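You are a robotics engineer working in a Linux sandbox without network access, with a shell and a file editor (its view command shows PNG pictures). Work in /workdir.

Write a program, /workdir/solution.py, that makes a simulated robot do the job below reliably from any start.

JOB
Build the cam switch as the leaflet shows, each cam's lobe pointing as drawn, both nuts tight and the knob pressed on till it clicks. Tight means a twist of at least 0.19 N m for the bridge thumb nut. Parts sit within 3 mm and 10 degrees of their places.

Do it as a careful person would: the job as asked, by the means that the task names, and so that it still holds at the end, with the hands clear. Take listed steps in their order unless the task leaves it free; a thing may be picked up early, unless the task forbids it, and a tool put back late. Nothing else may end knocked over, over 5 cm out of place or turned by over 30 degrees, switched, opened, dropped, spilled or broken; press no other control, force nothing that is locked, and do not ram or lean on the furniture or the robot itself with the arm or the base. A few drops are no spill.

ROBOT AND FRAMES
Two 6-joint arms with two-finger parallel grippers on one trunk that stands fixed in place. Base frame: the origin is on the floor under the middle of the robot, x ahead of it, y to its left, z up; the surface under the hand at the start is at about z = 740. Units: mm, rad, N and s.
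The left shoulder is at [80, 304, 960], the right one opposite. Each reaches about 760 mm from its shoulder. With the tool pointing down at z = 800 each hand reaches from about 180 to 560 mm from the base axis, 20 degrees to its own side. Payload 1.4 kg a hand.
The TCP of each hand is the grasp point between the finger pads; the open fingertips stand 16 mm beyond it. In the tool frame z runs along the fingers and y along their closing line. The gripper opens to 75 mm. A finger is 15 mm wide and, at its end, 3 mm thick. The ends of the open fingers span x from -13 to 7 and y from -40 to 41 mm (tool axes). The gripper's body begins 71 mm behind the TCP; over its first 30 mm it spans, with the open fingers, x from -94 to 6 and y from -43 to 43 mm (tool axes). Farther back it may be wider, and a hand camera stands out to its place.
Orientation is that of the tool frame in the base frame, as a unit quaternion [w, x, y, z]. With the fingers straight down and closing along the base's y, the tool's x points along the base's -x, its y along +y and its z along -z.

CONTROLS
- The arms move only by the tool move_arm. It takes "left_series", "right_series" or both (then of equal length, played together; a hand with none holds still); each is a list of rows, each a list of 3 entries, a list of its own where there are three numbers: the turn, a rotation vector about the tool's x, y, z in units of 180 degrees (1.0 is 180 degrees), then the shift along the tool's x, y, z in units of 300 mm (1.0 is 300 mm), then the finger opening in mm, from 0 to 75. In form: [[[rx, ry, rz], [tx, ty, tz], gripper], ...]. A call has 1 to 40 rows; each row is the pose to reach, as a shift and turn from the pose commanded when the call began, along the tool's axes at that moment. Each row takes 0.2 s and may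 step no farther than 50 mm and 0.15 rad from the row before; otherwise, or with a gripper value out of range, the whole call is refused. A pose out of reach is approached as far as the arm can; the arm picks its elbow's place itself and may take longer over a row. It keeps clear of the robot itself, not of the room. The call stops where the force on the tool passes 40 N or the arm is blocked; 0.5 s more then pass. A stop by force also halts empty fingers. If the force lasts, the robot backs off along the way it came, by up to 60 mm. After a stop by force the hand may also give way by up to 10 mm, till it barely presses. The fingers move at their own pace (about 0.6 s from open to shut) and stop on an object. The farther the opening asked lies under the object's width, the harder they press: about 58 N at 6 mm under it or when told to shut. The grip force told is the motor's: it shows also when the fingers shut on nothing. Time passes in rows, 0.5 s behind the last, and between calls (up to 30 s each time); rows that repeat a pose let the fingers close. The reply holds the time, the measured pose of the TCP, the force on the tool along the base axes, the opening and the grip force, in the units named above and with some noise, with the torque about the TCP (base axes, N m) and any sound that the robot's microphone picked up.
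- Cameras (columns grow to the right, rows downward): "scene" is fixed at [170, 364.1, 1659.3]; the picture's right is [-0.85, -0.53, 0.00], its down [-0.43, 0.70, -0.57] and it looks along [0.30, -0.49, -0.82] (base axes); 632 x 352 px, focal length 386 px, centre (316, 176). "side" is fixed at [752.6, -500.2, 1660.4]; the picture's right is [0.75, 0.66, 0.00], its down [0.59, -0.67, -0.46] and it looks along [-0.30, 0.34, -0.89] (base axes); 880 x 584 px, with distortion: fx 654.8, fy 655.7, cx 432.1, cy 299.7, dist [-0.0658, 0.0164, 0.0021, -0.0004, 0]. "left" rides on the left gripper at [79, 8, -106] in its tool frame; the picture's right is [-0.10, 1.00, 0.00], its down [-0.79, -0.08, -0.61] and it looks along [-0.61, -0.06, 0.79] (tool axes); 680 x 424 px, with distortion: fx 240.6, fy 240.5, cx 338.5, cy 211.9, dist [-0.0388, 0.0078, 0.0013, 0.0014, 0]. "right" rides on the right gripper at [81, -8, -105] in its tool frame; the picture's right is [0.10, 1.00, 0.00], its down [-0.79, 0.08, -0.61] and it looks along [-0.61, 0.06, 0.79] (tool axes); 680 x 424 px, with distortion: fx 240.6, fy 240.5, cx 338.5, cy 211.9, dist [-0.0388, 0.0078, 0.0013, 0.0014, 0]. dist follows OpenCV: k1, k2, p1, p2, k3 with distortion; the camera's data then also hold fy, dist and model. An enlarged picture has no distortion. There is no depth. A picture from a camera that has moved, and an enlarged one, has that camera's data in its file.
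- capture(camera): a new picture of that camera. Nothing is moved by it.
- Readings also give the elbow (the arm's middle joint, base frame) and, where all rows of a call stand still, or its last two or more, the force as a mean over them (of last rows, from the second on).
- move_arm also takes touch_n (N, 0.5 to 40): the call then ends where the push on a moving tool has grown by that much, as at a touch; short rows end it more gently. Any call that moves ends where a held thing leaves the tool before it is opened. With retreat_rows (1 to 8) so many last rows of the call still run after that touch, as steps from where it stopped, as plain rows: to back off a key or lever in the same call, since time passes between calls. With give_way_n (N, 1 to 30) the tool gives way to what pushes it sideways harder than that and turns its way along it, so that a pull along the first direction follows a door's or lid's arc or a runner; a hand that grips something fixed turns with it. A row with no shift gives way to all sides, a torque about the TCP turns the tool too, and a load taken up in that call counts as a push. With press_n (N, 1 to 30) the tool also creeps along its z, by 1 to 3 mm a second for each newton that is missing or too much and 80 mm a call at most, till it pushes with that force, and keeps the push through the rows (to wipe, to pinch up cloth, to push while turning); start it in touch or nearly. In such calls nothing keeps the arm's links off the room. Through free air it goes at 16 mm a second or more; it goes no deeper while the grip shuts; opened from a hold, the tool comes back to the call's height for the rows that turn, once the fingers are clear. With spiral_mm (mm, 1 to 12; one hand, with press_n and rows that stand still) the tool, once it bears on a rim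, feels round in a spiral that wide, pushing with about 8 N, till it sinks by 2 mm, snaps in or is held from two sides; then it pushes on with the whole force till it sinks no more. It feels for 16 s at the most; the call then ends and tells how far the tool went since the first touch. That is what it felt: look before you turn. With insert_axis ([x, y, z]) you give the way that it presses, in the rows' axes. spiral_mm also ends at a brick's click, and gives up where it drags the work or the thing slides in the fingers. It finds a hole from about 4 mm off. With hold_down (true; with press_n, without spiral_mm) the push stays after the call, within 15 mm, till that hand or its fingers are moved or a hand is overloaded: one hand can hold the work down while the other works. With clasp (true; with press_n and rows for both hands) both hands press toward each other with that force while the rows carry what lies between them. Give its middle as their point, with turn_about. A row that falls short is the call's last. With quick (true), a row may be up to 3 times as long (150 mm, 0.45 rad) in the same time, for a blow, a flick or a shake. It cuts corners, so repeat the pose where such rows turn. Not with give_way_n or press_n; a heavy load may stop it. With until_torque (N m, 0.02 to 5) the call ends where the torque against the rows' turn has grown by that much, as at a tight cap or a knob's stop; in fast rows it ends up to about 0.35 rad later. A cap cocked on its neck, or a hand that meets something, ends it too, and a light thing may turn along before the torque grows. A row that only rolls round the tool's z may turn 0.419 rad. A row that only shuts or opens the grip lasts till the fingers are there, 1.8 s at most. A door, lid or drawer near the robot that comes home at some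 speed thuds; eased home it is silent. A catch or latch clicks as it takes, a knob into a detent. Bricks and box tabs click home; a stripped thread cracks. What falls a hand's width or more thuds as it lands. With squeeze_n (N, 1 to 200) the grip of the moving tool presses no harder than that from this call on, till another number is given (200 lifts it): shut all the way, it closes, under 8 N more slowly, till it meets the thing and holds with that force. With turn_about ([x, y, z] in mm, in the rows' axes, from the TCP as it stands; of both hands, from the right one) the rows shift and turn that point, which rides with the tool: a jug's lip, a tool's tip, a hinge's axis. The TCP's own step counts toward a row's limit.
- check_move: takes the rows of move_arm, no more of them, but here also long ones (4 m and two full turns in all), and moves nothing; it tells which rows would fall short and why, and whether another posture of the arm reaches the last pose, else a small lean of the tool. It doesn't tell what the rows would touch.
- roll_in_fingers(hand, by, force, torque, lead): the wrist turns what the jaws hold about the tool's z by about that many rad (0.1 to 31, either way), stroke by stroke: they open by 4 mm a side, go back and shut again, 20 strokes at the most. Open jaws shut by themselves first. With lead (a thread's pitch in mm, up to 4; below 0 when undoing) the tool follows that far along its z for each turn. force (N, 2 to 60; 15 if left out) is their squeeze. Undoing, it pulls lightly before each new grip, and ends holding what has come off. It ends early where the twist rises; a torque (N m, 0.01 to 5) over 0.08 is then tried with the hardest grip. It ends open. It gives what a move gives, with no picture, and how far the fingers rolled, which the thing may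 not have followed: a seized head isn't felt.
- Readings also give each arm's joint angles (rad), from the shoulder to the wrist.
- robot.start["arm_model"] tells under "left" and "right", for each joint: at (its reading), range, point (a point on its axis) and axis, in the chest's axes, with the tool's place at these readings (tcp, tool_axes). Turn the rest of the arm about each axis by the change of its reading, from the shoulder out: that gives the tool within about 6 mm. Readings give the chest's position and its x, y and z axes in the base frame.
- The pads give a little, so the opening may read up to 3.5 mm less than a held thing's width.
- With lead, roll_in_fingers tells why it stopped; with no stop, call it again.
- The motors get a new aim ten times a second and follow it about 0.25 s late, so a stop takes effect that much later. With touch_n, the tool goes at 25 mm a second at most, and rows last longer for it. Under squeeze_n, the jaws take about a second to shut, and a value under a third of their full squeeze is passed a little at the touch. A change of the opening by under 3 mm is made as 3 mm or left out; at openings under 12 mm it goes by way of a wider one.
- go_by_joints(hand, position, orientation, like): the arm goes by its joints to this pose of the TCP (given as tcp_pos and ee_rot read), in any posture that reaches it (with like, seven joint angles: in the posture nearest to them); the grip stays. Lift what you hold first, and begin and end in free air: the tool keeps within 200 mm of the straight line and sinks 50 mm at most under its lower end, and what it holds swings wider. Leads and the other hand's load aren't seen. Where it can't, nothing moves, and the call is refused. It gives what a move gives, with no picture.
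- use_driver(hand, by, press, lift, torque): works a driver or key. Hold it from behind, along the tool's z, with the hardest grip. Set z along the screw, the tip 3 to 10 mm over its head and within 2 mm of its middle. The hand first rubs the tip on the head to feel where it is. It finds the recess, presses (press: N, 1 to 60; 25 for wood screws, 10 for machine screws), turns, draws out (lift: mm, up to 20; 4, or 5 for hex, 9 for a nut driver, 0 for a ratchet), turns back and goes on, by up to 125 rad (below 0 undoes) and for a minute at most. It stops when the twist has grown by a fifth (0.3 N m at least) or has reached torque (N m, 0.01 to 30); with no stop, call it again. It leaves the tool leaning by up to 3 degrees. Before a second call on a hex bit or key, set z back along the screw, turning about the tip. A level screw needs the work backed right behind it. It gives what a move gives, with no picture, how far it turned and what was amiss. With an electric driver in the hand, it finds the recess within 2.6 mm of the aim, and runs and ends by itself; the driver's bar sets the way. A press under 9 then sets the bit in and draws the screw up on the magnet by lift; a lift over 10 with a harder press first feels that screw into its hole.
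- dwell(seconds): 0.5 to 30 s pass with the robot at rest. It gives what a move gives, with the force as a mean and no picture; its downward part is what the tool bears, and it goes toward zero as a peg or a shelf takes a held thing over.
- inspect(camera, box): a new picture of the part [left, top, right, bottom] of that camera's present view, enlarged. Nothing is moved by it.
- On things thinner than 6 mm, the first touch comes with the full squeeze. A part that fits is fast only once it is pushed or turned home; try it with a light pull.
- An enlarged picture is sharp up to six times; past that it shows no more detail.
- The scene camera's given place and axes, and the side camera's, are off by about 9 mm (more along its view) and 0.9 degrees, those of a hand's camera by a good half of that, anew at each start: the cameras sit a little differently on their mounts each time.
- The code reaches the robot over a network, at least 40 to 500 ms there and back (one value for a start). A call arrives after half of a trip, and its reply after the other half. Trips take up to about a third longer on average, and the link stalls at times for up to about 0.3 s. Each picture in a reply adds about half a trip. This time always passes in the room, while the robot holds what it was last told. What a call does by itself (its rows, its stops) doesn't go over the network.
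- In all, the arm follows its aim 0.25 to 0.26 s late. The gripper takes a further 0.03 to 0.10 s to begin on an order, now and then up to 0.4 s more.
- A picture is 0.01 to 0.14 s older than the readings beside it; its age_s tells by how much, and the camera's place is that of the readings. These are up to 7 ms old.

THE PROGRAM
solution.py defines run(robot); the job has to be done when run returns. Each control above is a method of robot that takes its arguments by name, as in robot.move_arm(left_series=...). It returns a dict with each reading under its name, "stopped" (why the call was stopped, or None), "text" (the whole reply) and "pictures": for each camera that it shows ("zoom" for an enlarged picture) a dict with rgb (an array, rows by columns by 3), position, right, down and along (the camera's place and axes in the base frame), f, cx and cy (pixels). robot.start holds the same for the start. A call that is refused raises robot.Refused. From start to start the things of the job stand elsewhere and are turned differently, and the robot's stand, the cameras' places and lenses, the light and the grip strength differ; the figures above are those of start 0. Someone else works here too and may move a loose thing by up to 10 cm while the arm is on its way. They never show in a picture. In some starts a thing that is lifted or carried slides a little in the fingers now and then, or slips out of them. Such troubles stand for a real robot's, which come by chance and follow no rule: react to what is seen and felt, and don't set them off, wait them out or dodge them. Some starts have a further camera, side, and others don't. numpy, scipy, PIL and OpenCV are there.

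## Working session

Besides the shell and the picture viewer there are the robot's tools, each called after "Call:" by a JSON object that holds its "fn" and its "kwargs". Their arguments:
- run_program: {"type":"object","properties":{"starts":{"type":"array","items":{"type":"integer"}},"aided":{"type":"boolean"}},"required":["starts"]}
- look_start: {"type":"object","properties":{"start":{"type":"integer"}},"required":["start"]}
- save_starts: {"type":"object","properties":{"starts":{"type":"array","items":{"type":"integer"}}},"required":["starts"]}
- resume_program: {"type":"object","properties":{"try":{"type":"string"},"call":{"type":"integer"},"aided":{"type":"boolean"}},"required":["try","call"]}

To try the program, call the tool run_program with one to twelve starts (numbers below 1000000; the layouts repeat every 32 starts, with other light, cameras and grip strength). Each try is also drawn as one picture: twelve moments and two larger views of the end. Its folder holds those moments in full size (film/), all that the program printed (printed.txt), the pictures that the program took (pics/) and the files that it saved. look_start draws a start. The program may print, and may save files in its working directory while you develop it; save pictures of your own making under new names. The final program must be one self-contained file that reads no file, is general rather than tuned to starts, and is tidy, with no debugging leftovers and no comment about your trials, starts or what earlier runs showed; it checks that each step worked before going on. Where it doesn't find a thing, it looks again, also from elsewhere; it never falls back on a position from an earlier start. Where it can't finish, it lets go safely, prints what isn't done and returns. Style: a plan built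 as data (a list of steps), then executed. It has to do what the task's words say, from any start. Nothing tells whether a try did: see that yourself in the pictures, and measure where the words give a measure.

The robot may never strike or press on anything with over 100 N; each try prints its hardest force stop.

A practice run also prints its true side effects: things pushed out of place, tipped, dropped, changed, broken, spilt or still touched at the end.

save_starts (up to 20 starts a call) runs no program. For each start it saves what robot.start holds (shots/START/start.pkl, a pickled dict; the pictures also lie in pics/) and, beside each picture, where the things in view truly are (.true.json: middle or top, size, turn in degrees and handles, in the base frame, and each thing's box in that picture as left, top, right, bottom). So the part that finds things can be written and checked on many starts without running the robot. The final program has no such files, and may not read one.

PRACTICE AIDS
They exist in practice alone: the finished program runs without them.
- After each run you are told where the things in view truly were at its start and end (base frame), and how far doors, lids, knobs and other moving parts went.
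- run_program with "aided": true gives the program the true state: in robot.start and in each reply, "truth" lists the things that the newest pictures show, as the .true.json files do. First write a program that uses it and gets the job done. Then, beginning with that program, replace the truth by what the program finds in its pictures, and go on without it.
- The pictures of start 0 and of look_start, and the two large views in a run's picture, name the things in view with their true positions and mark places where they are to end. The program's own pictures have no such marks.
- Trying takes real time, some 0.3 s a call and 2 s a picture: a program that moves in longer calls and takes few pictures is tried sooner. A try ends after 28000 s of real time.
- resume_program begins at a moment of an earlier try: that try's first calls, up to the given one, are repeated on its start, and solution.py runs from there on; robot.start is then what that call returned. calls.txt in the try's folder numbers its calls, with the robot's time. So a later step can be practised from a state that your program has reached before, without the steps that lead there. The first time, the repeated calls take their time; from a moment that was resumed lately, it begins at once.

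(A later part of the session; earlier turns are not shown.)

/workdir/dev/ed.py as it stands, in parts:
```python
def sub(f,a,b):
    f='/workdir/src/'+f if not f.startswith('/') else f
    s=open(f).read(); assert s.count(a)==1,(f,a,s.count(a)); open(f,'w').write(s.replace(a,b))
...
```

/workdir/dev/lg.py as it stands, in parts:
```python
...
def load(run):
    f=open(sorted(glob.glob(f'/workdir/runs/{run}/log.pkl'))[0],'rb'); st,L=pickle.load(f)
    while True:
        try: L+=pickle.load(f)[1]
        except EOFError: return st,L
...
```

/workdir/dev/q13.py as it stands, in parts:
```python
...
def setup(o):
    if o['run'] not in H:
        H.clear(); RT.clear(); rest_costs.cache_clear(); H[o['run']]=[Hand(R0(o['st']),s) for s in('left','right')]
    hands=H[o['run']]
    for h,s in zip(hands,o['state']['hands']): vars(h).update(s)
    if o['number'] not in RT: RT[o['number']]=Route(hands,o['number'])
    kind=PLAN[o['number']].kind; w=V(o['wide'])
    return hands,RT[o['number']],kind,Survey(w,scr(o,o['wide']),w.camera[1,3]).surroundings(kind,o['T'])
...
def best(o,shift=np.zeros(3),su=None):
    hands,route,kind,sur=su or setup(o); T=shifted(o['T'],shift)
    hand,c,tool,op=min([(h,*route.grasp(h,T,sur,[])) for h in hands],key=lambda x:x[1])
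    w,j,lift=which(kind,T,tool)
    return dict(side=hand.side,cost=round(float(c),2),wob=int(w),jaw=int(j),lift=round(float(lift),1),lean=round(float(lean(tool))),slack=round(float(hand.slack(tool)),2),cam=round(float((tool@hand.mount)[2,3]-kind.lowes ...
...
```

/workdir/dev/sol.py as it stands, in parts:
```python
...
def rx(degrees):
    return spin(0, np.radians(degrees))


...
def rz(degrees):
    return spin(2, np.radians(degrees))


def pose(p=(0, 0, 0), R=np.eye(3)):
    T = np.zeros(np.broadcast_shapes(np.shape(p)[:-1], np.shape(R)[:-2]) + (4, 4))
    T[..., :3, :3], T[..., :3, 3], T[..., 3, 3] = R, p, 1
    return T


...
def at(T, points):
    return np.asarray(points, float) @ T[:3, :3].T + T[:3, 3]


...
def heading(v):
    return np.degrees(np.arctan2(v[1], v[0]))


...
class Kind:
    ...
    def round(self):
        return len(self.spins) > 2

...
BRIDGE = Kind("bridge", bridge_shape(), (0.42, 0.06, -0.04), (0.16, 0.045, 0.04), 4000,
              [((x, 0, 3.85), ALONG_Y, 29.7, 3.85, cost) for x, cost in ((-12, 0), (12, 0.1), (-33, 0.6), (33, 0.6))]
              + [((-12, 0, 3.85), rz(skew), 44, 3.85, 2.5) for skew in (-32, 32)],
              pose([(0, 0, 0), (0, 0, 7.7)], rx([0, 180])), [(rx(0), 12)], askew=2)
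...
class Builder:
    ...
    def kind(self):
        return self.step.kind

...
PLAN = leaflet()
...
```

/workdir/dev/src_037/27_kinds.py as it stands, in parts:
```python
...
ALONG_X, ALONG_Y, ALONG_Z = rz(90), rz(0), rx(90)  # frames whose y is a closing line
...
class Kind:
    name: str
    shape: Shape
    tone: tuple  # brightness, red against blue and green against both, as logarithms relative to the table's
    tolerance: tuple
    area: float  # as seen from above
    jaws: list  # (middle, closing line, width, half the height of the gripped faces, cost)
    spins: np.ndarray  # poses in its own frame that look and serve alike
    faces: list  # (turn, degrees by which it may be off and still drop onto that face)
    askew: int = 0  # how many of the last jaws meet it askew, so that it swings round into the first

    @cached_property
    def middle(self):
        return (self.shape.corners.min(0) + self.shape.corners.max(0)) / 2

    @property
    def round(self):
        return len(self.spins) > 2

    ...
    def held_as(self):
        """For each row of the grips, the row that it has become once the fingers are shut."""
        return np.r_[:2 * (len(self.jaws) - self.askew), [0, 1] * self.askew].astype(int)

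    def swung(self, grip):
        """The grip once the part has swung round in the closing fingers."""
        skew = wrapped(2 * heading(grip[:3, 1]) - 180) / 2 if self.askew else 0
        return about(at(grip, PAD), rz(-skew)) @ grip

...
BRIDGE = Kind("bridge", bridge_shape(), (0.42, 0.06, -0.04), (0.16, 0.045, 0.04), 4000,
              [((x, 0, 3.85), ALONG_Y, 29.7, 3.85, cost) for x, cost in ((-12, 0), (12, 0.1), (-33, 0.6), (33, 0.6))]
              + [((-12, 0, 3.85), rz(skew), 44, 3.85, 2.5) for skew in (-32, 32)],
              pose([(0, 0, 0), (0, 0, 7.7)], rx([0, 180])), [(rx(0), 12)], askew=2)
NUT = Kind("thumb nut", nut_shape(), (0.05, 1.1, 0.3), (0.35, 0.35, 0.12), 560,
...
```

```bash
cd /workdir/dev; cat /tmp/bash_jobs.1000/ab59a673ebee/stdout /tmp/bash_jobs.1000/ab59a673ebee/stderr; cat > q14.py <<'E'
from lg import *
F=pickle.load(open('fetches.pkl','rb')); A=pickle.load(open(sys.argv[1]+'_0.pkl','rb'))|pickle.load(open(sys.argv[1]+'_1.pkl','rb'))
from collections import Counter
print(sorted(Counter((PLAN[F[i]['number']].kind.name[-3:],a['wob']) for i,a in A.items()).items()))
print(sorted(Counter((PLAN[F[i]['number']].kind.name[-3:],a['jaw']) for i,a in A.items()).items()))
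for i,a in sorted(A.items()):
    o=F[i]; k=PLAN[o['number']].kind
    if a['wob'] in(1,2) or a['cam']<45 or a['lean']>42 or (k is BRIDGE and a['jaw']>3) or not a['cost']<6:
        print(i,o['run'],o['n'],k.name,at(o['T'],k.middle)[:2].round(),*a.values(),'|',[x.split('] ',1)[1][:22] for x in o['nxt'] if 'closed' in x or 'TROUBLE' in x or ' grip' in x])
E
python3 q14.py ga
```

```text
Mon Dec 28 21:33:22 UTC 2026
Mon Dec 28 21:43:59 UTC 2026
[(('cam', 0), 131), (('cam', 1), 5), (('cam', 2), 8), (('cam', 3), 3), (('cam', 4), 2), (('dge', 0), 43), (('dge', 1), 11), (('dge', 2), 14), (('dge', 3), 1), (('ier', 0), 146), (('ier', 3), 2), (('nob', 0), 57), (('nob', 1), 1), (('nut', 0), 84), (('nut', 2), 1), (('nut', 3), 1), (('tch', 0), 120), (('tch', 1), 17), (('tch', 2), 11), (('tch', 3), 2), (('tch', 4), 7)]
[(('cam', 0), 74), (('cam', 1), 46), (('cam', 2), 16), (('cam', 3), 13), (('dge', 0), 29), (('dge', 1), 17), (('dge', 3), 5), (('dge', 4), 5), (('dge', 5), 13), (('ier', 0), 108), (('ier', 1), 40), (('nob', 0), 58), (('nut', 0), 86), (('tch', 0), 131), (('tch', 1), 5), (('tch', 2), 10), (('tch', 3), 11)]
1 031_start52 99 switch [421. 269.] left 5.21 2 3 6.3 47 0.15 37 | ['closed 30.4 52.1', ' grip 0.68 30.4 [-0.3 ']
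12 031_start52 508 bridge [ 656. -341.] left inf 0 0 0.0 179 -2.53 -119 | []
13 031_start52 511 bridge [ 653. -339.] right 7.36 3 4 6.5 48 0.31 30 | []
14 031_start52 514 bridge [ 658. -335.] left inf 0 0 0.0 179 -2.53 -118 | []
15 031_start52 526 bridge [ 652. -340.] right 6.17 0 5 3.9 35 0.13 58 | ['closed 0.0 39.5', 'TROUBLE the fingers mi']
16 031_start52 539 bridge [ 658. -335.] right 3.61 0 1 4.4 47 0.14 28 | ['closed 29.0 52.1', ' grip 0.65 29.0 [-0.76']
59 033_start54 744 thumb nut [662. 112.] left 3.15 0 0 0.0 49 0.34 36 | ['closed 23.7 59.2', ' grip 0.57 23.7 [-0.37']
61 033_start54 921 knob [ 645. -302.] right 1.99 1 0 3.5 31 0.25 74 | ['closed 22.5 58.8', ' grip 0.66 22.5 [ 0.8 ']
63 033_start55 110 switch [415. 323.] left 4.86 2 3 6.1 33 0.13 70 | ['closed 30.9 55.5', ' grip 0.62 30.9 [-0.8 ']
66 033_start55 245 switch [470. 230.] left 6.95 4 1 3.7 24 0.54 86 | ['closed 25.0 54.7', ' grip 0.65 25.0 [-0.38']
75 033_start55 606 bridge [ 592. -135.] left inf 0 0 0.0 179 -1.0 -118 | ['closed 29.4 54.9', ' grip 0.8 29.4 [-1.07 ']
89 033_start56 538 switch [425. 305.] left 1.6 1 0 4.1 26 0.17 146 | ['closed 27.4 51.2', ' grip 0.59 27.4 [-0.3 ']
103 033_start57 384 blue cam [ 640. -431.] right 2.07 2 3 5.1 32 0.14 71 | ['closed 29.7 49.7', ' grip 0.64 29.5 [-0.98']
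107 033_start57 545 bridge [ 607. -285.] right 2.09 1 0 4.5 25 0.03 89 | ['closed 29.0 50.2', ' grip 0.44 29.0 [-1.99', 'TROUBLE the bridge can']
114 033_start58 175 red cam [473. -74.] left 1.39 2 0 5.5 25 0.33 77 | ['closed 36.1 57.8', ' grip 0.62 36.1 [-0.32']
123 033_start58 523 switch [703. 372.] left 2.97 0 0 3.8 43 0.13 34 | ['closed 27.2 57.5', ' grip 0.57 27.2 [-1.78']
125 033_start58 632 bridge [ 643. -222.] right 5.52 0 4 4.8 42 0.26 52 | ['closed 28.9 58.6', ' grip 0.51 28.9 [-1.29']
129 033_start69 45 barrier [545. 283.] left 5.69 0 1 3.9 42 0.51 42 | ['closed 18.9 57.8', ' grip 0.72 18.9 [0.01 ']
131 033_start69 125 red cam [474. -73.] left 3.05 1 3 5.1 25 0.25 85 | ['closed 29.8 57.8', ' grip 0.77 29.8 [-0.4 ']
141 033_start69 488 bridge [ 599. -135.] right 3.81 1 3 5.0 36 0.25 62 | ['closed 29.4 57.6', ' grip 0.83 29.4 [-0.91']
156 033_start75 485 switch [605. 323.] left 4.19 2 3 5.5 43 0.32 45 | ['closed 30.7 59.0', ' grip 0.67 30.7 [-1.01']
157 033_start75 512 white cam [ 574. -195.] right 2.25 1 1 5.1 25 0.1 87 | ['closed 28.9 59.4', ' grip 0.62 28.9 [ 1.17']
158 033_start75 554 bridge [ 638. -237.] right 7.09 0 5 1.8 45 0.22 40 | ['closed 29.2 59.4', ' grip 0.31 29.2 [ -4.3', 'TROUBLE the bridge can']
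163 033_start77 83 switch [430. 318.] left 2.14 2 0 2.6 26 0.2 100 | ['closed 27.7 54.3', ' grip 0.6 27.7 [-0.41 ']
172 033_start77 482 switch [670. 426.] left 9.44 1 2 5.7 48 0.18 37 | ['closed 31.0 53.9', ' grip 0.63 31.0 [-0.26']
174 033_start77 704 bridge [ 641. -194.] right 8.39 2 4 4.0 50 0.07 28 | ['closed 29.2 54.4', ' grip 0.23 29.2 [-3.09', 'TROUBLE the bridge can']
186 033_start78 391 blue cam [668. -70.] right 2.92 0 1 2.9 48 0.25 35 | ['closed 28.5 55.2', ' grip 0.67 28.5 [-0.39']
188 033_start78 478 switch [559. 560.] left 4.28 2 3 6.1 25 0.23 86 | ['TROUBLE the switch is ']
189 033_start78 483 switch [626. 563.] left 6.48 0 1 3.8 36 0.1 56 | ['closed 23.7 55.2', ' grip 0.36 23.7 [0.65 ', 'TROUBLE the switch can']
197 033_start81 45 barrier [549. 228.] left 5.93 0 1 3.9 42 0.52 37 | ['closed 18.7 56.2', ' grip 0.72 18.7 [-0.1 ']
209 033_start81 586 bridge [ 632. -209.] right 8.1 2 5 5.1 39 0.11 56 | ['closed 29.1 55.7', ' grip 0.41 29.1 [-7.83', 'TROUBLE the bridge can']
214 033_start82 101 switch [432. 222.] left 11.86 1 1 3.5 47 0.03 67 | ['closed 16.3 53.9', ' grip 0.35 16.3 [-6.2 ', 'TROUBLE the switch can']
220 033_start82 634 switch [566. 308.] left 3.32 0 0 3.7 43 0.6 48 | ['closed 26.9 53.8', ' grip 0.55 26.9 [0.1  ']
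223 033_start82 759 switch [618. 249.] left 6.76 1 0 4.5 10 0.03 135 | ['closed 27.5 53.9', ' grip 0.6 27.5 [ 0.12 ']
225 033_start82 843 bridge [ 601. -282.] right 7.32 1 0 4.6 25 0.12 91 | ['closed 29.1 53.9', ' grip 0.83 29.1 [-3.17']
230 033_start84 123 switch [420. 268.] left 4.09 1 0 6.4 14 0.39 156 | ['closed 27.2 52.0', ' grip 0.72 27.2 [-0.23']
241 033_start84 547 bridge [ 657. -341.] left inf 0 0 0.0 179 -2.52 -121 | []
242 033_start84 550 bridge [ 657. -341.] left inf 0 0 0.0 179 -2.52 -121 | []
243 033_start84 554 bridge [ 654. -338.] left inf 0 0 0.0 179 -2.52 -121 | []
244 033_start84 557 bridge [ 654. -338.] left inf 0 0 0.0 179 -2.52 -121 | ['TROUBLE there is no ro']
245 033_start84 562 bridge [ 655. -339.] left inf 0 0 0.0 179 -2.52 -121 | []
246 033_start84 566 bridge [ 655. -339.] left inf 0 0 0.0 179 -2.52 -121 | []
247 033_start84 570 bridge [ 652. -339.] right 7.33 2 5 5.1 50 0.03 26 | ['TROUBLE there is no ro']
248 033_start84 575 bridge [ 656. -341.] left inf 0 0 0.0 179 -2.52 -121 | []
249 033_start84 580 bridge [ 656. -340.] left inf 0 0 0.0 179 -2.52 -121 | []
250 033_start84 583 bridge [ 653. -338.] right 7.54 2 5 5.1 50 0.04 26 | ['closed 29.0 51.7', ' grip 0.43 29.0 [ 4.89', 'TROUBLE the bridge can']
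255 035_start59 89 switch [473.  78.] right 1.19 1 0 5.7 25 0.28 86 | ['closed 27.0 53.0', ' grip 0.66 27.0 [0.12 ']
261 035_start59 404 switch [663. 152.] left 4.19 2 0 5.7 48 0.08 33 | ['closed 27.4 53.0', ' grip 0.52 27.4 [-0.76']
266 035_start59 606 bridge [ 569. -441.] right 1.76 1 1 4.5 25 0.07 90 | ['closed 29.8 53.4', ' grip 0.88 29.8 [ 0.52']
275 035_start60 249 switch [439. 308.] left 2.86 1 0 7.2 31 0.34 72 | ['closed 27.5 54.9', ' grip 0.61 27.5 [-1.33']
283 035_start60 569 bridge [ 630. -325.] right 3.8 0 1 0.2 42 0.48 36 | ['closed 29.4 55.0', ' grip 0.74 29.4 [-0.96']
297 035_start61 440 switch [646. 332.] left 1.97 1 0 5.7 31 0.27 71 | ['closed 26.9 52.3', ' grip 0.64 26.9 [-0.63']
298 035_start61 478 white cam [ 548. -199.] right 2.81 2 3 5.1 31 0.37 73 | ['closed 29.0 53.2', ' grip 0.62 28.7 [-0.73']
299 035_start61 521 bridge [ 603. -238.] right 4.95 2 0 4.0 14 0.1 147 | ['closed 29.0 52.6', ' grip 0.86 29.0 [ 0.28']
316 035_start62 579 bridge [539. -56.] left inf 0 0 0.0 176 -2.36 -116 | []
323 035_start63 193 red cam [ 477. -287.] right 1.16 2 0 5.0 21 0.37 100 | ['closed 36.1 49.7', ' grip 0.7 36.1 [ 0.23 ']
332 035_start63 575 switch [597. 298.] left 3.49 2 0 5.7 25 0.33 79 | ['closed 27.4 50.3', ' grip 0.64 27.4 [ 0.06']
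334 035_start63 660 bridge [ 591. -339.] right 1.56 1 1 4.2 19 0.27 102 | ['closed 29.3 49.9', ' grip 0.79 29.3 [-0.38']
340 035_start64 92 switch [426. 192.] right 5.1 4 3 6.2 46 0.28 43 | ['TROUBLE there is no ro']
341 035_start64 99 switch [424. 191.] left 3.32 1 0 5.9 28 0.27 80 | ['closed 26.9 58.0', ' grip 0.66 26.9 [-0.52']
342 035_start64 154 red cam [ 475. -304.] right 0.79 2 0 5.2 20 0.57 94 | ['closed 36.8 57.8', ' grip 0.64 36.8 [0.32 ']
347 035_start64 361 switch [666. 110.] left 7.21 0 1 3.8 42 0.22 44 | ['closed 24.4 58.6', ' grip 0.53 24.4 [0.43 ']
348 035_start64 411 blue cam [ 564. -441.] right 0.91 1 2 3.0 28 0.23 80 | ['closed 30.1 58.0', ' grip 0.65 30.1 [ 0.41']
350 035_start64 485 switch [666. 191.] left 3.59 1 0 5.8 43 0.25 44 | ['closed 27.6 58.2', ' grip 0.62 27.6 [1.4  ']
352 035_start64 558 bridge [ 604. -333.] right 2.94 1 3 3.0 8 0.05 121 | ['closed 29.7 57.8', ' grip 0.88 29.7 [ 0.47']
363 035_start65 362 switch [644. 192.] left 3.84 2 0 4.8 40 0.23 52 | ['closed 27.4 55.9', ' grip 0.32 27.4 [ 1.14', 'TROUBLE the switch can']
366 035_start65 490 switch [650. 387.] left 2.02 2 0 6.0 31 0.19 68 | ['closed 27.4 55.8', ' grip 0.54 27.4 [ 0.81']
384 035_start66 503 bridge [ 605. -132.] right 4.09 1 1 5.0 36 0.02 56 | ['closed 29.3 52.0', ' grip 0.81 29.3 [-0.52']
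385 035_start66 551 thumb nut [430. 321.] left 2.3 2 0 3.2 35 0.11 80 | ['closed 23.5 52.2', ' grip 0.74 23.5 [ 0.35']
394 035_start67 257 switch [615. 394.] left 3.64 0 0 3.8 48 0.11 29 | ['closed 27.0 59.8', ' grip 0.59 27.0 [1.05 ']
402 035_start67 621 bridge [ 617. -146.] right 5.78 0 5 4.6 36 0.24 63 | ['closed 28.9 59.8', ' grip 0.89 28.9 [10.16']
405 035_start67 970 knob [ 413. -164.] left 2.97 0 0 2.6 51 0.28 27 | ['closed 22.8 60.2', ' grip 0.71 22.8 [0.22 ']
406 035_start68 45 barrier [542. 128.] left 5.86 0 1 3.9 42 0.65 39 | ['closed 18.7 49.9', ' grip 0.71 18.7 [-0.23']
413 035_start68 403 switch [566. 331.] left 3.86 1 0 7.1 36 0.43 60 | ['closed 27.3 49.9', ' grip 0.63 27.3 [-0.11']
418 035_start68 605 bridge [ 475. -366.] left inf 0 0 0.0 179 -2.44 -112 | []
419 035_start68 608 bridge [ 476. -366.] left inf 0 0 0.0 179 -2.44 -111 | []
420 035_start68 619 bridge [695.  57.] left inf 0 0 0.0 175 -2.38 -101 | []
421 035_start68 625 bridge [ 465. -354.] left inf 0 0 0.0 179 -0.94 -112 | ['closed 29.1 50.0', ' grip 0.9 29.1 [-0.7  ']
431 035_start70 260 yellow cam [ 432. -407.] right 2.25 2 3 4.5 19 0.71 97 | ['closed 29.7 49.7', ' grip 0.69 29.7 [-0.08']
438 035_start70 521 bridge [ 599. -287.] right 6.15 2 0 2.9 9 0.18 121 | ['closed 29.4 50.1', ' grip 0.8 29.4 [ 0.92 ']
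440 035_start70 698 thumb nut [631.  85.] left 3.12 0 0 2.0 41 0.33 43 | ['closed 23.4 50.1', 'TROUBLE the left arm w']
450 035_start71 320 switch [631. 365.] left 3.67 0 0 5.1 47 0.22 40 | ['closed 27.1 55.7', ' grip 0.41 27.1 [-2.28', 'TROUBLE the switch can']
455 035_start71 543 bridge [ 620. -175.] right 3.45 2 0 5.0 25 0.18 144 | ['closed 29.1 56.2', ' grip 0.87 29.1 [-1.35']
459 037_start104 45 barrier [549. 277.] left 5.64 0 1 3.9 42 0.53 44 | ['closed 19.1 50.0', ' grip 0.8 19.1 [-0.01 ']
473 037_start104 724 thumb nut [655. 283.] left 3.3 0 0 0.1 49 0.44 35 | ['TROUBLE the thumb nut ']
474 037_start104 731 thumb nut [654. 284.] left 3.3 0 0 0.0 48 0.45 35 | ['TROUBLE the thumb nut ', 'closed 23.1 49.7', ' grip 0.72 23.1 [ 0.39']
488 037_start116 531 bridge [ 657. -341.] right 7.64 2 5 5.1 49 0.05 26 | ['TROUBLE there is no ro']
489 037_start116 536 bridge [ 655. -340.] left inf 0 0 0.0 179 -2.52 -115 | []
490 037_start116 538 bridge [ 655. -340.] left inf 0 0 0.0 179 -2.52 -115 | []
491 037_start116 541 bridge [ 651. -339.] right 7.2 2 5 5.1 50 0.05 26 | ['TROUBLE a place is out']
492 037_start116 544 bridge [ 655. -340.] right 7.35 2 4 5.1 50 0.03 26 | ['TROUBLE there is no ro']
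493 037_start116 549 bridge [ 655. -340.] right 7.54 2 5 5.1 50 0.04 26 | ['TROUBLE there is no ro']
494 037_start116 668 bridge [ 654. -341.] right 7.32 2 5 5.1 50 0.04 26 | ['TROUBLE there is no ro']
495 037_start116 673 bridge [ 654. -340.] right 7.51 2 5 5.1 50 0.04 26 | ['closed 0.0 40.1', 'TROUBLE the fingers mi']
496 037_start116 688 bridge [ 670. -344.] right 5.76 0 5 4.5 49 0.19 27 | ['closed 0.0 37.8', 'TROUBLE the fingers mi']
497 037_start116 704 bridge [ 680. -338.] right 4.89 2 1 5.1 49 0.11 27 | ['closed 29.0 52.3', ' grip 0.86 29.0 [-11.2']
499 037_start118 97 switch [430. 226.] left 1.48 1 0 1.9 15 0.25 112 | ['closed 27.4 59.0', ' grip 0.66 27.4 [ 0.72']
508 037_start118 509 switch [635. 298.] left 6.04 0 2 3.8 41 0.14 45 | ['closed 30.9 59.2', ' grip 0.65 30.9 [-0.12']
512 037_start118 751 thumb nut [663. 111.] left 3.14 0 0 0.0 49 0.33 31 | ['TROUBLE the thumb nut ']
513 037_start118 760 thumb nut [662. 110.] left 3.15 0 0 0.0 49 0.34 31 | ['TROUBLE the thumb nut ', 'closed 22.6 59.3', ' grip 0.75 22.6 [-0.09']
541 037_start89 403 blue cam [ 641. -430.] right 2.05 2 3 5.2 31 0.11 73 | ['closed 28.8 49.6', ' grip 0.6 28.8 [ 0.02 ']
545 037_start89 565 bridge [ 607. -285.] right 3.44 0 5 4.0 29 0.16 74 | ['closed 29.1 50.1', ' grip 0.81 29.1 [-7.07']
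550 037_start90 111 switch [431. 289.] left 5.45 1 2 6.3 20 0.65 96 | ['closed 29.8 58.5', ' grip 0.68 29.8 [-2.07']
551 037_start90 172 red cam [470. -73.] left 1.23 2 0 5.5 25 0.35 87 | ['closed 35.9 57.7', ' grip 0.65 35.9 [-0.21']
556 037_start90 386 switch [603. 448.] left 2.92 0 0 3.7 43 0.15 41 | ['closed 27.1 58.6', ' grip 0.63 27.1 [ 1.74']
561 037_start90 624 bridge [ 642. -222.] right 5.56 0 4 5.0 42 0.24 50 | ['closed 29.4 57.9', ' grip 0.6 29.4 [ 9.79 ']
566 037_start91 105 switch [474.  78.] right 1.18 1 0 5.7 25 0.27 91 | ['closed 27.5 52.7', ' grip 0.58 27.5 [ 0.12']
572 037_start91 388 switch [661. 245.] left 2.75 0 0 3.7 41 0.3 44 | ['closed 27.0 53.0', ' grip 0.6 27.0 [-0.62 ']
575 037_start91 506 switch [664. 152.] left 4.18 2 0 5.6 48 0.08 32 | ['closed 27.5 52.6', ' grip 0.4 27.5 [ 0.28 ', 'TROUBLE the switch can']
577 037_start91 587 bridge [ 568. -442.] right 1.91 1 3 3.7 14 0.09 116 | ['closed 29.5 53.0', ' grip 0.85 29.5 [ 0.27']
582 037_start94 98 switch [476. 132.] right 2.33 1 0 5.9 31 0.11 73 | ['closed 27.0 58.9', ' grip 0.6 27.0 [-1.47 ']
609 037_start95 509 switch [597. 295.] left 3.16 1 0 4.1 8 0.24 128 | ['closed 27.5 50.3', ' grip 0.68 27.5 [ 1.06']
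611 037_start95 606 bridge [ 591. -338.] right 1.59 1 1 4.2 19 0.28 97 | ['TROUBLE the bridge is ']
624 037_start96 394 switch [664. 111.] left 7.45 0 1 4.0 42 0.24 40 | ['closed 23.8 57.6', ' grip 0.65 23.8 [-0.06']
625 037_start96 443 blue cam [ 564. -440.] right 0.91 1 2 3.1 28 0.22 82 | ['closed 29.1 58.1', ' grip 0.7 29.0 [ 0.37 ']
627 037_start96 520 switch [664. 192.] left 3.58 1 0 5.6 43 0.27 39 | ['closed 27.4 58.0', ' grip 0.54 27.4 [-0.64']
629 037_start96 596 bridge [ 603. -332.] right 2.76 1 1 3.3 10 0.04 116 | ['closed 29.5 57.8', ' grip 0.88 29.5 [-0.5 ']
636 037_start97 130 red cam [ 476. -140.] left 1.86 1 0 5.5 32 0.17 71 | ['closed 36.2 55.8', ' grip 0.63 36.2 [0.07 ']
641 037_start97 342 switch [643. 192.] left 3.7 0 0 6.1 47 0.21 41 | ['closed 27.8 55.6', ' grip 0.37 27.5 [-4.24', 'TROUBLE the switch can']
644 037_start97 473 switch [650. 384.] left 2.21 2 0 6.0 31 0.2 74 | ['closed 27.2 55.4', ' grip 0.65 27.2 [ 0.46']
663 037_start98 815 bridge [ 605. -134.] right 4.04 1 1 5.0 36 0.06 60 | ['closed 29.4 52.3', ' grip 0.73 29.4 [-0.42']
```

```bash
cd /workdir/dev; cat ed.py; python3 - <<'E'
from ed import *
sub('27_kinds.py','''    askew: int = 0  # how many of the last jaws meet it askew, so that it swings round into the first
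''','''    swings: bool = False  # whether jaws that meet it askew swing it round into the first ones at that middle
''')
sub('27_kinds.py','''        return np.r_[:2 * (len(self.jaws) - self.askew), [0, 1] * self.askew].astype(int)
''','''        middles = [jaw[0] for jaw in self.jaws]
        jaws = [middles.index(middle) for middle in middles] if self.swings else range(len(middles))
        return np.array([2 * jaw + side for jaw in jaws for side in (0, 1)])
''')
sub('27_kinds.py','if self.askew else 0','if self.swings else 0')
sub('27_kinds.py','''              [((x, 0, 3.85), ALONG_Y, 29.7, 3.85, cost) for x, cost in ((-12, 0), (12, 0.1), (-33, 0.6), (33, 0.6))]
              + [((-12, 0, 3.85), rz(skew), 44, 3.85, 2.5) for skew in (-32, 32)],
              pose([(0, 0, 0), (0, 0, 7.7)], rx([0, 180])), [(rx(0), 12)], askew=2)''','''              [((x, 0, 3.85), rz(skew), width, 3.85, cost + more)
               for skew, width, more in ((0, 29.7, 0), (-32, 44, 2.5), (32, 44, 2.5), (-45, 57, 3.5), (45, 57, 3.5))
               for x, cost in ((-12, 0), (12, 0.1), (-33, 0.6), (33, 0.6))],
              pose([(0, 0, 0), (0, 0, 7.7)], rx([0, 180])), [(rx(0), 12)], swings=True)''')
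E
cd ..; dev/build.sh; cd dev; cat > q15.py <<'E'
from q13 import *
import time
for i in map(int,sys.argv[1:]):
    o=F[i]; t=time.time(); su=setup(o); print(i,o['run'],at(o['T'],su[2].middle).round(),round(np.degrees(heading(o['T'][:3,0]))) if 0 else round(heading(o['T'][:3,0])),round(time.time()-t,1))
    for sh in ([0,0,0],[4,4,5],[10,0,3],[20,0,0]): t=time.time(); print('   ',sh,best(o,np.array(sh,float),su),round(time.time()-t,1))
E
python3 q15.py 12 15 241 247 488 489 496 497 125 158 174 209 402 545
```

```text
def sub(f,a,b):
    f='/workdir/src/'+f if not f.startswith('/') else f
    s=open(f).read(); assert s.count(a)==1,(f,a,s.count(a)); open(f,'w').write(s.replace(a,b))
def cut(f,a,b,new):
    "replace from the start of a up to (not including) b"
    f='/workdir/src/'+f if not f.startswith('/') else f
    s=open(f).read(); assert s.count(a)==1,(f,a,s.count(a)); i=s.index(a); j=len(s) if b is None else s.index(b,i+1); open(f,'w').write(s[:i]+new+s[j:])
12 031_start52 [ 656. -341.  742.] 71 10.3
    [0, 0, 0] {'side': 'right', 'cost': 6.4, 'wob': 0, 'jaw': 9, 'lift': 5.8, 'lean': 42, 'slack': 0.27, 'cam': 42} 0.4
    [4, 4, 5] {'side': 'right', 'cost': 6.4, 'wob': 0, 'jaw': 9, 'lift': 5.8, 'lean': 42, 'slack': 0.25, 'cam': 42} 0.4
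    [10, 0, 3] {'side': 'right', 'cost': 6.48, 'wob': 0, 'jaw': 9, 'lift': 5.8, 'lean': 42, 'slack': 0.17, 'cam': 42} 0.4
    [20, 0, 0] {'side': 'right', 'cost': 6.75, 'wob': 0, 'jaw': 13, 'lift': 5.0, 'lean': 42, 'slack': 0.25, 'cam': 41} 0.3
15 031_start52 [ 652. -340.  742.] 70 0.3
    [0, 0, 0] {'side': 'right', 'cost': 5.84, 'wob': 0, 'jaw': 9, 'lift': 4.3, 'lean': 41, 'slack': 0.28, 'cam': 43} 0.3
    [4, 4, 5] {'side': 'right', 'cost': 5.84, 'wob': 0, 'jaw': 9, 'lift': 4.3, 'lean': 41, 'slack': 0.27, 'cam': 43} 0.3
    [10, 0, 3] {'side': 'right', 'cost': 5.86, 'wob': 0, 'jaw': 9, 'lift': 4.3, 'lean': 41, 'slack': 0.19, 'cam': 43} 0.3
    [20, 0, 0] {'side': 'right', 'cost': 6.25, 'wob': 0, 'jaw': 9, 'lift': 4.3, 'lean': 41, 'slack': 0.06, 'cam': 43} 0.5
241 033_start84 [ 657. -341.  742.] 71 10.1
    [0, 0, 0] {'side': 'right', 'cost': 6.56, 'wob': 0, 'jaw': 17, 'lift': 4.9, 'lean': 37, 'slack': 0.27, 'cam': 57} 0.3
    [4, 4, 5] {'side': 'right', 'cost': 6.56, 'wob': 0, 'jaw': 17, 'lift': 4.9, 'lean': 37, 'slack': 0.23, 'cam': 57} 0.4
    [10, 0, 3] {'side': 'right', 'cost': 6.71, 'wob': 0, 'jaw': 17, 'lift': 4.9, 'lean': 37, 'slack': 0.15, 'cam': 57} 0.5
    [20, 0, 0] {'side': 'right', 'cost': 6.81, 'wob': 0, 'jaw': 13, 'lift': 5.0, 'lean': 43, 'slack': 0.25, 'cam': 42} 0.5
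247 033_start84 [ 652. -339.  742.] 70 0.4
    [0, 0, 0] {'side': 'right', 'cost': 6.39, 'wob': 2, 'jaw': 16, 'lift': 5.1, 'lean': 32, 'slack': 0.06, 'cam': 68} 0.4
    [4, 4, 5] {'side': 'right', 'cost': 6.59, 'wob': 0, 'jaw': 6, 'lift': 3.7, 'lean': 36, 'slack': 0.16, 'cam': 59} 0.5
    [10, 0, 3] {'side': 'right', 'cost': 6.73, 'wob': 0, 'jaw': 10, 'lift': 3.8, 'lean': 42, 'slack': 0.27, 'cam': 44} 0.5
    [20, 0, 0] {'side': 'right', 'cost': 6.85, 'wob': 0, 'jaw': 10, 'lift': 3.8, 'lean': 42, 'slack': 0.16, 'cam': 44} 0.5
488 037_start116 [ 657. -341.  741.] 71 9.4
    [0, 0, 0] {'side': 'right', 'cost': 6.56, 'wob': 0, 'jaw': 10, 'lift': 4.7, 'lean': 36, 'slack': 0.17, 'cam': 56} 0.3
    [4, 4, 5] {'side': 'right', 'cost': 6.68, 'wob': 0, 'jaw': 10, 'lift': 4.7, 'lean': 36, 'slack': 0.13, 'cam': 56} 0.3
    [10, 0, 3] {'side': 'right', 'cost': 6.88, 'wob': 0, 'jaw': 7, 'lift': 5.0, 'lean': 42, 'slack': 0.16, 'cam': 42} 0.4
    [20, 0, 0] {'side': 'right', 'cost': 7.2, 'wob': 0, 'jaw': 6, 'lift': 5.1, 'lean': 42, 'slack': 0.13, 'cam': 42} 0.4
489 037_start116 [ 655. -340.  742.] 70 0.4
    [0, 0, 0] {'side': 'right', 'cost': 6.21, 'wob': 0, 'jaw': 9, 'lift': 5.0, 'lean': 36, 'slack': 0.11, 'cam': 57} 0.5
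    [4, 4, 5] {'side': 'right', 'cost': 6.28, 'wob': 0, 'jaw': 5, 'lift': 5.2, 'lean': 42, 'slack': 0.27, 'cam': 44} 0.3
    [10, 0, 3] {'side': 'right', 'cost': 6.28, 'wob': 0, 'jaw': 5, 'lift': 5.2, 'lean': 42, 'slack': 0.21, 'cam': 44} 0.4
    [20, 0, 0] {'side': 'right', 'cost': 6.64, 'wob': 0, 'jaw': 5, 'lift': 5.2, 'lean': 42, 'slack': 0.08, 'cam': 44} 0.3
496 037_start116 [ 670. -344.  741.] 96 0.2
    [0, 0, 0] {'side': 'right', 'cost': 5.76, 'wob': 0, 'jaw': 8, 'lift': 4.5, 'lean': 49, 'slack': 0.19, 'cam': 27} 0.4
    [4, 4, 5] {'side': 'right', 'cost': 5.87, 'wob': 0, 'jaw': 8, 'lift': 4.5, 'lean': 49, 'slack': 0.15, 'cam': 27} 0.5
    [10, 0, 3] {'side': 'right', 'cost': 6.1, 'wob': 0, 'jaw': 8, 'lift': 4.5, 'lean': 49, 'slack': 0.07, 'cam': 27} 0.5
    [20, 0, 0] {'side': 'right', 'cost': 6.72, 'wob': 0, 'jaw': 16, 'lift': 4.4, 'lean': 49, 'slack': 0.21, 'cam': 27} 0.5
497 037_start116 [ 680. -338.  742.] 115 0.4
    [0, 0, 0] {'side': 'right', 'cost': 4.89, 'wob': 2, 'jaw': 1, 'lift': 5.1, 'lean': 49, 'slack': 0.11, 'cam': 27} 0.3
    [4, 4, 5] {'side': 'right', 'cost': 5.1, 'wob': 2, 'jaw': 1, 'lift': 5.1, 'lean': 49, 'slack': 0.04, 'cam': 27} 0.3
    [10, 0, 3] {'side': 'right', 'cost': 5.77, 'wob': 0, 'jaw': 8, 'lift': 4.9, 'lean': 48, 'slack': 0.23, 'cam': 28} 0.3
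    [20, 0, 0] {'side': 'right', 'cost': 5.88, 'wob': 0, 'jaw': 8, 'lift': 4.9, 'lean': 48, 'slack': 0.17, 'cam': 28} 0.3
125 033_start58 [ 643. -222.  748.] -66 6.7
    [0, 0, 0] {'side': 'right', 'cost': 5.52, 'wob': 0, 'jaw': 4, 'lift': 4.8, 'lean': 42, 'slack': 0.26, 'cam': 52} 0.5
    [4, 4, 5] {'side': 'right', 'cost': 5.52, 'wob': 0, 'jaw': 4, 'lift': 4.8, 'lean': 42, 'slack': 0.19, 'cam': 52} 0.3
    [10, 0, 3] {'side': 'right', 'cost': 5.68, 'wob': 0, 'jaw': 4, 'lift': 4.8, 'lean': 42, 'slack': 0.14, 'cam': 52} 0.4
    [20, 0, 0] {'side': 'right', 'cost': 5.79, 'wob': 0, 'jaw': 4, 'lift': 4.8, 'lean': 48, 'slack': 0.23, 'cam': 38} 0.5
158 033_start75 [ 638. -237.  749.] 79 9.4
    [0, 0, 0] {'side': 'right', 'cost': 7.09, 'wob': 0, 'jaw': 8, 'lift': 1.8, 'lean': 45, 'slack': 0.22, 'cam': 40} 0.5
    [4, 4, 5] {'side': 'right', 'cost': 7.15, 'wob': 0, 'jaw': 8, 'lift': 1.8, 'lean': 45, 'slack': 0.18, 'cam': 40} 0.5
    [10, 0, 3] {'side': 'right', 'cost': 7.35, 'wob': 0, 'jaw': 8, 'lift': 1.8, 'lean': 51, 'slack': 0.27, 'cam': 25} 0.5
    [20, 0, 0] {'side': 'right', 'cost': 7.35, 'wob': 0, 'jaw': 8, 'lift': 1.8, 'lean': 51, 'slack': 0.21, 'cam': 25} 0.5
174 033_start77 [ 641. -194.  751.] -80 9.6
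    [0, 0, 0] {'side': 'right', 'cost': 8.39, 'wob': 2, 'jaw': 4, 'lift': 4.0, 'lean': 50, 'slack': 0.07, 'cam': 28} 0.4
    [4, 4, 5] {'side': 'right', 'cost': 8.62, 'wob': 0, 'jaw': 13, 'lift': 4.6, 'lean': 49, 'slack': 0.17, 'cam': 31} 0.4
    [10, 0, 3] {'side': 'right', 'cost': 8.77, 'wob': 1, 'jaw': 16, 'lift': 3.3, 'lean': 45, 'slack': 0.2, 'cam': 38} 0.4
    [20, 0, 0] {'side': 'right', 'cost': 9.01, 'wob': 2, 'jaw': 16, 'lift': 4.7, 'lean': 48, 'slack': 0.25, 'cam': 33} 0.4
209 033_start81 [ 632. -209.  750.] 104 8.3
    [0, 0, 0] {'side': 'right', 'cost': 7.99, 'wob': 2, 'jaw': 13, 'lift': 4.9, 'lean': 32, 'slack': 0.14, 'cam': 74} 0.3
    [4, 4, 5] {'side': 'right', 'cost': 8.16, 'wob': 0, 'jaw': 16, 'lift': 4.4, 'lean': 44, 'slack': 0.27, 'cam': 43} 0.5
    [10, 0, 3] {'side': 'right', 'cost': 8.16, 'wob': 0, 'jaw': 16, 'lift': 4.4, 'lean': 44, 'slack': 0.22, 'cam': 43} 0.3
    [20, 0, 0] {'side': 'right', 'cost': 8.43, 'wob': 0, 'jaw': 12, 'lift': 4.3, 'lean': 50, 'slack': 0.27, 'cam': 28} 0.4
402 035_start67 [ 617. -146.  750.] 95 8.8
    [0, 0, 0] {'side': 'right', 'cost': 5.78, 'wob': 0, 'jaw': 8, 'lift': 4.6, 'lean': 36, 'slack': 0.24, 'cam': 63} 0.6
    [4, 4, 5] {'side': 'right', 'cost': 5.83, 'wob': 0, 'jaw': 8, 'lift': 4.6, 'lean': 36, 'slack': 0.18, 'cam': 63} 0.6
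    [10, 0, 3] {'side': 'right', 'cost': 6.03, 'wob': 0, 'jaw': 4, 'lift': 4.7, 'lean': 42, 'slack': 0.29, 'cam': 48} 0.5
    [20, 0, 0] {'side': 'right', 'cost': 6.1, 'wob': 0, 'jaw': 4, 'lift': 4.7, 'lean': 42, 'slack': 0.17, 'cam': 48} 0.5
545 037_start89 [ 607. -285.  752.] -91 8.8
    [0, 0, 0] {'side': 'right', 'cost': 3.44, 'wob': 0, 'jaw': 8, 'lift': 4.0, 'lean': 29, 'slack': 0.16, 'cam': 74} 0.5
    [4, 4, 5] {'side': 'right', 'cost': 3.6, 'wob': 0, 'jaw': 8, 'lift': 4.0, 'lean': 29, 'slack': 0.11, 'cam': 74} 0.9
    [10, 0, 3] {'side': 'right', 'cost': 4.27, 'wob': 1, 'jaw': 5, 'lift': 4.5, 'lean': 25, 'slack': 0.22, 'cam': 87} 0.8
    [20, 0, 0] {'side': 'right', 'cost': 4.57, 'wob': 1, 'jaw': 5, 'lift': 4.5, 'lean': 25, 'slack': 0.1, 'cam': 87} 0.8
```

```bash
cd /workdir; grep -n "TROUBLE\|===" runs/037_start98/trace.txt | head -30; n=$(grep -n "does not go" runs/037_start98/trace.txt | head -1 | cut -d: -f1); sed -n "$((n-175)),$((n-100))p" runs/037_start98/trace.txt | cut -c1-130
```

```text
23:[42 90] === step 0 barrier
89:[106 196] === step 1 switch
119:[138 257] === step 2 red cam
179:[203 394] === step 3 barrier
213:[239 463] === step 4 switch
372:[375 652] TROUBLE the switch does not go over its posts
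533:[509 828] TROUBLE the switch does not go over its posts
568:[546 903] === step 5 yellow cam
610:[592 992] === step 6 barrier
639:[624 1052] === step 7 switch
673:[659 1114] === step 8 blue cam
702:[690 1178] === step 9 barrier
734:[722 1237] === step 10 switch
800:[781 1328] === step 11 white cam
827:[810 1389] === step 12 bridge
874:[863 1503] === step 13 thumb nut
928:[1006 1941] === step 14 thumb nut
979:[1128 2335] === step 15 knob
[224 441]   lineup 1 0.55 [1.66 0.1  0.04 0.09] -13.51
[226 441]  base 0.77 [0.27 0.44 0.05] [0.04 0.01 0.09]
[226 441]  grip 0.76 33.5 [ 0.08 -0.03  0.16] [-0.68 -0.03  0.33]
[226 441] gap 13.53 [0.56 3.85] [ 0.96 -0.25  0.25] 0.65
[226 441]   lineup 0 0.51 [ 1.67 -0.03 -0.14  0.26] -13.53
[229 446]  base 0.8 [-0.73 -0.16  0.03] [-0.1  -0.04 -0.07]
[229 446]  grip 0.76 33.5 [0.07 0.04 0.13] [ 0.86  0.06 -0.49]
[229 446] entered [ 0.2  -0.41 -4.28] [-0.09 -0.07 -0.19]
[232 450]  base 0.8 [ 0.15 -0.19 -0.05] [ 0.05  0.03 -0.02]
[232 450]  grip 0.75 33.5 [0.12 0.05 0.2 ] [ 0.16 -0.18 -0.09]
[232 450] entered [  0.32   0.42 -10.09] [ 0.29 -0.27 -0.  ]
[233 454] slide [ 0.2   0.48 21.2 ] [ 0.2  0.  -0. ]
[234 456] slide [0.1  0.64 6.59] [ 0.2  0.  -0. ]
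[235 459] slide [-0.36  0.7   1.19] [ 0.2  0.  -0. ]
[239 463]  base 0.81 [ 0.34  0.18 -0.11] [ 0.01 -0.01  0.05]
[239 463] SEAT 3 0.77 [-0.43  0.11 -0.03] [0.06 0.15 0.21]
[239 463] === step 4 switch
[242 470] spot switch [483.   228.88 753.  ] 0.82 True
[242 470] fetch switch left [0.15  inf] [484.49 229.49 744.98] 0.63 11.38 43.7
[244 477] again 0.76 [-0.21 -3.88  3.52] [ 2.69  0.86 -0.  ]
[246 481] again 0.64 [ 0.47 -0.09 -0.22] [-1.    0.71  0.3 ]
[246 481]   lineup 0 1.14 [ 0.94 -0.23 -0.02 -0.17] -6.67
[247 484] sunk 6.71 [-1.18 -0.19 -0.64]
[248 486] closed 27.3 52.7
[250 489]  grip 0.56 27.3 [-0.49  0.24 -1.49] [ 1.11  1.58 -0.12]
[250 489] route 4 left 0.16 0.0 2.15
[253 494]  base 0.77 [0.6  0.24 0.03] [-0.01 -0.02  0.07]
[253 494]  grip 0.51 27.3 [0.16 0.12 0.32] [ 0.85 -0.09 -0.36]
[253 494] gap 35.45 [0.86 8.36] [ 5.34  0.11 -0.69] 0.76
[256 498]  base 0.79 [-0.42 -0.11  0.43] [-0.04  0.01 -0.06]
[256 498]  grip 0.53 27.3 [0.11 0.03 0.23] [ 0.24 -0.27 -0.09]
[256 498] gap 10.3 [0.89 2.43] [ 1.67 -0.18  0.05] 0.55
[256 498]   lineup 0 1.12 [ 1.28 -0.14 -0.29  0.05] -10.3
[257 501]   lineup 1 2.28 [ 1.23  0.53 -0.13 -0.03] -9.97
[258 502]   lineup 2 1.73 [ 1.19  0.42 -0.06 -0.13] -9.64
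[261 504]  base 0.79 [-0.77 -1.5  -0.1 ] [-0.02 -0.   -0.17]
[261 504]  grip 0.56 27.3 [-0.08 -0.   -0.17] [-0.17  0.07  0.06]
[261 504] gap 10.21 [-1.85  3.34] [1.73 0.78 0.1 ] 0.44
[261 504]   lineup 0 2.13 [1.26 0.08 0.63 0.1 ] -10.21
[262 506]   lineup 1 0.53 [ 1.28  0.09 -0.03  0.15] -10.33
[264 506]  base 0.8 [-0.1  -0.21  0.12] [ 0.05  0.03 -0.  ]
[264 506]  grip 0.59 27.3 [-1.64  0.04 -2.7 ] [-0.89  3.41  0.42]
[264 506] gap 8.26 [-1.46  3.37] [0.82 3.54 0.56] 3.05
[267 511]  base 0.77 [1.   1.24 0.21] [-0.02  0.    0.06]
[267 511]  grip 0.6 27.3 [ 0.02 -0.01  0.04] [-0.03 -0.02 -0.02]
[267 511] gap 5.47 [0.76 1.22] [ 0.95  0.16 -0.  ] 0.55
[267 511]   lineup 0 0.98 [ 0.68 -0.1  -0.26 -0.  ] -5.47
[268 514]   lineup 1 0.81 [ 0.69  0.17 -0.02  0.09] -5.56
[269 515]   lineup 2 0.32 [ 0.67  0.05 -0.08 -0.04] -5.35
[271 515]  base 0.78 [ 0.03 -0.41 -0.13] [ 0.03 -0.    0.07]
[271 515]  grip 0.58 27.3 [-0.04 -0.01 -0.05] [ 0.01  0.08 -0.02]
[271 515] gap 5.46 [0.01 1.48] [ 1.02  0.47 -0.04] 0.59
[271 515]   lineup 0 0.17 [ 0.68 -0.03 -0.01 -0.04] -5.46
[274 519]  base 0.77 [-0.04  0.66 -0.05] [-0.08 -0.    0.01]
[274 519]  grip 0.6 27.3 [-0.37  0.02 -0.57] [ 0.23  1.23 -0.15]
[274 519] entered [-0.36 -1.   -3.39] [ 0.26  1.64 -0.16]
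[277 523]  base 0.76 [-0.17 -1.27 -0.08] [ 0.07  0.06 -0.15]
[277 523]  grip 0.58 27.3 [ 0.37 -0.01  0.61] [-0.46 -1.31  0.23]
[277 523] entered [ 0.17 -0.93 -2.5 ] [-0.35 -2.01  0.37]
[280 528]  base 0.77 [-0.1  -0.36 -0.28] [ 0.02  0.18 -0.11]
[280 528]  grip 0.56 27.3 [-0.02  0.02 -0.02] [ 0.47  0.19 -0.15]
[280 528] entered [ 0.2  -0.77 -2.48] [ 0.34 -1.8   0.4 ]
[283 532]  base 0.75 [-0.11  0.23  0.73] [-0.02 -0.25  0.11]
[283 532]  grip 0.57 27.3 [-0.04 -0.01 -0.06] [-0.08  0.01  0.03]
[283 532] gap 9.54 [ 0.19 -0.79] [ 0.08 -1.73  0.37] 1.58
[283 532]   lineup 0 3.78 [ 1.2  -0.95 -0.16  0.39] -9.54
[284 535]   lineup 1 0.98 [ 1.24 -0.    0.29 -0.  ] -9.99
[285 536]   lineup 2 0.28 [1.26 0.01 0.08 0.06] -10.14
[287 536]  base 0.78 [ 0.31  0.8  -0.04] [0.   0.01 0.04]
[287 536]  grip 0.58 27.3 [-0.03 -0.   -0.11] [-0.17  0.03  0.02]
[287 536] gap 9.52 [-0.11  2.9 ] [ 0.95 -1.58 -0.01] 1.54
[287 536]   lineup 0 0.35 [ 1.19  0.01 -0.1  -0.  ] -9.52
[290 540]  base 0.77 [ 0.01 -0.02 -0.35] [-0.08  0.03  0.01]
[290 540]  grip 0.58 27.3 [-0.06  0.01  0.04] [-0.25  0.29  0.03]
[290 540] entered [ 0.04 -0.78 -2.84] [-0.83 -1.51  0.07]
[293 545]  base 0.77 [-0.33 -0.76 -0.03] [ 0.09  0.06 -0.07]
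```

```bash
cd /workdir; for r in 118 96; do grep -n -B7 -A5 "out of the" runs/037_start$r/trace.txt | cut -c1-140; echo; done; grep -n -B12 -A8 "base is not" runs/037_start118/trace.txt | cut -c1-140;  grep " base " runs/037_start118/trace.txt | awk '{gsub(/[\[\]]/," "); if ($NF>0.7 || $NF<-0.7) print}'
```

```text
729-[904 1656] tighten [0.   0.15 0.31 0.41]
730-[908 1660]  base 0.75 [0.   0.1  0.12] [ 0.08 -0.03 -0.04]
731-[908 1660] SEAT 14 0.74 [ 0.04  0.04 -0.45] [ 0.09 -0.54  0.  ]
732-[910 1667] === step 15 knob
733-[915 1675] spot knob [ 578.01 -625.81  753.  ] 0.29 True
734-[916 1675] spot knob [ 646.77 -303.71  753.  ] 0.73 True
735-[916 1675] fetch knob right [ inf 2.92] [ 644.9  -302.48  739.97] 0.26 29.96 33.4
736:[916 1675] TROUBLE a place is out of the right arm's reach
737-[919 1680] spot knob [ 554.52 -622.52  753.  ] 0.37 True
738-[920 1680] spot knob [ 652.12 -298.89  753.  ] 0.73 True
739-[920 1680] fetch knob right [inf 1.8] [ 645.14 -301.71  739.91] 0.24 29.81 40.4
740-[922 1685] again 0.73 [ 0.1   1.84 -1.05] [-0.31 -0.18 -7.46]
741-[924 1688] again 0.62 [-0.2  -1.4  -0.12] [ 0.15 -0.03 -7.72]

90-[113 220]   lineup 2 3.7 [ 0.26 -0.14 -1.12 -0.83] -2.09
91-[115 224] stall [3.15 0.67 7.35] [-0.08 -1.03 -0.94]
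92-[119 228]  base 0.81 [ 0.82 -0.54 -0.09] [ 0.   -0.01 -0.06]
93-[119 228] SEAT 0 0.82 [-0.25 -0.11 -0.03] [0.13 0.18 1.21]
94-[119 228] === step 1 switch
95-[125 244] spot switch [419.81 191.78 753.  ] 0.65 True
96-[125 244] fetch switch right [7.85 5.29] [424.69 190.81 746.53] 21.15 43.45 48.0
97:[126 251] TROUBLE a place is out of the right arm's reach
98-[129 254] spot switch [417.83 192.26 753.  ] 0.69 True
99-[129 254] fetch switch left [3.2  5.62] [426.25 191.05 744.  ] 25.47 25.47 36.7
100-[131 260] again 0.76 [-1.59 -0.34 -2.66] [3.26 8.06 2.18]
101-[133 264] again 0.7 [-1.21 -1.06  0.78] [-0.67 -0.14 -0.74]
102-[133 264]   lineup 0 2.17 [0.98 0.11 0.74 0.4 ] -6.16

53-[71 108] slide [-0.38 -0.16 34.37] [-0.26 -0.01  0.1 ]
54-[72 110] slide [ 0.06 -1.09 17.69] [-0.39  0.18 -0.02]
55-[73 113] slide [ 0.49 -1.05 10.58] [-0.02 -0.27  0.08]
56-[74 115] slide [ 0.18 -0.86  9.69] [-0.25 -0.02  0.03]
57-[77 117]  base 0.76 [-0.9  -0.57  0.19] [ 0.03 -0.11  0.03]
58-[77 117]  grip 0.55 33.3 [-0.3  -0.26  0.23] [-0.75  0.47 -1.24]
59-[77 117]   lineup 0 0.84 [ 0.24 -0.27 -0.24 -1.35] -2.14
60-[78 118]   lineup 1 1.14 [ 0.21 -0.27  0.01 -0.37] -1.95
61-[79 120]   lineup 2 1.36 [ 0.27 -0.3   0.09 -0.4 ] -2.4
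62-[81 123] stall [-0.77 -0.35  9.43] [-1.12  0.65 -0.35]
63-[82 125] slide [-1.3   0.79 10.63] [0.41 0.32 0.64]
64-[85 127]  base 0.52 [-0.81 -1.16 -1.56] [-0.34  0.59 -0.28]
65:[87 131] TROUBLE the base is not where it was
66-[92 137] find base left [493.16 -54.37 743.12] -76.4 0.76
67-[94 137]  base 0.83 [-0.11  0.18 -1.2 ] [-0.17  0.37  0.  ]
68-[94 137] SEAT 0 0.88 [-0.15 -0.23  0.41] [ 0.24 -0.12  1.28]
69-[94 137] === step 1 switch
70-[97 148] spot switch [425.32 224.35 753.  ] 0.7 True
71-[97 148] fetch switch left [1.48 2.3 ] [431.43 226.06 747.03] 22.54 15.42 43.7
72-[99 156] again 0.77 [-2.12  3.27 -1.35] [-5.27 -3.58 -2.16]
73-[101 159] again 0.74 [-0.35 -0.25 -0.2 ] [-0.39 -0.41  0.31]
 12 13  find base left  501.15 -58.34 751.21  -75.19 0.76
 14 21  base view 0.78
 16 24  base view 0.77
 18 28  base view 0.8
 20 31  base view 0.77
 33 48  find base right  482.58 -62.07 737.47  -79.84 0.84
 35 57  base view 0.85
 37 60  base view 0.84
 39 64  base view 0.82
 41 67  base view 0.85
 87 131  TROUBLE the base is not where it was
 92 137  find base left  493.16 -54.37 743.12  -76.4 0.76
```

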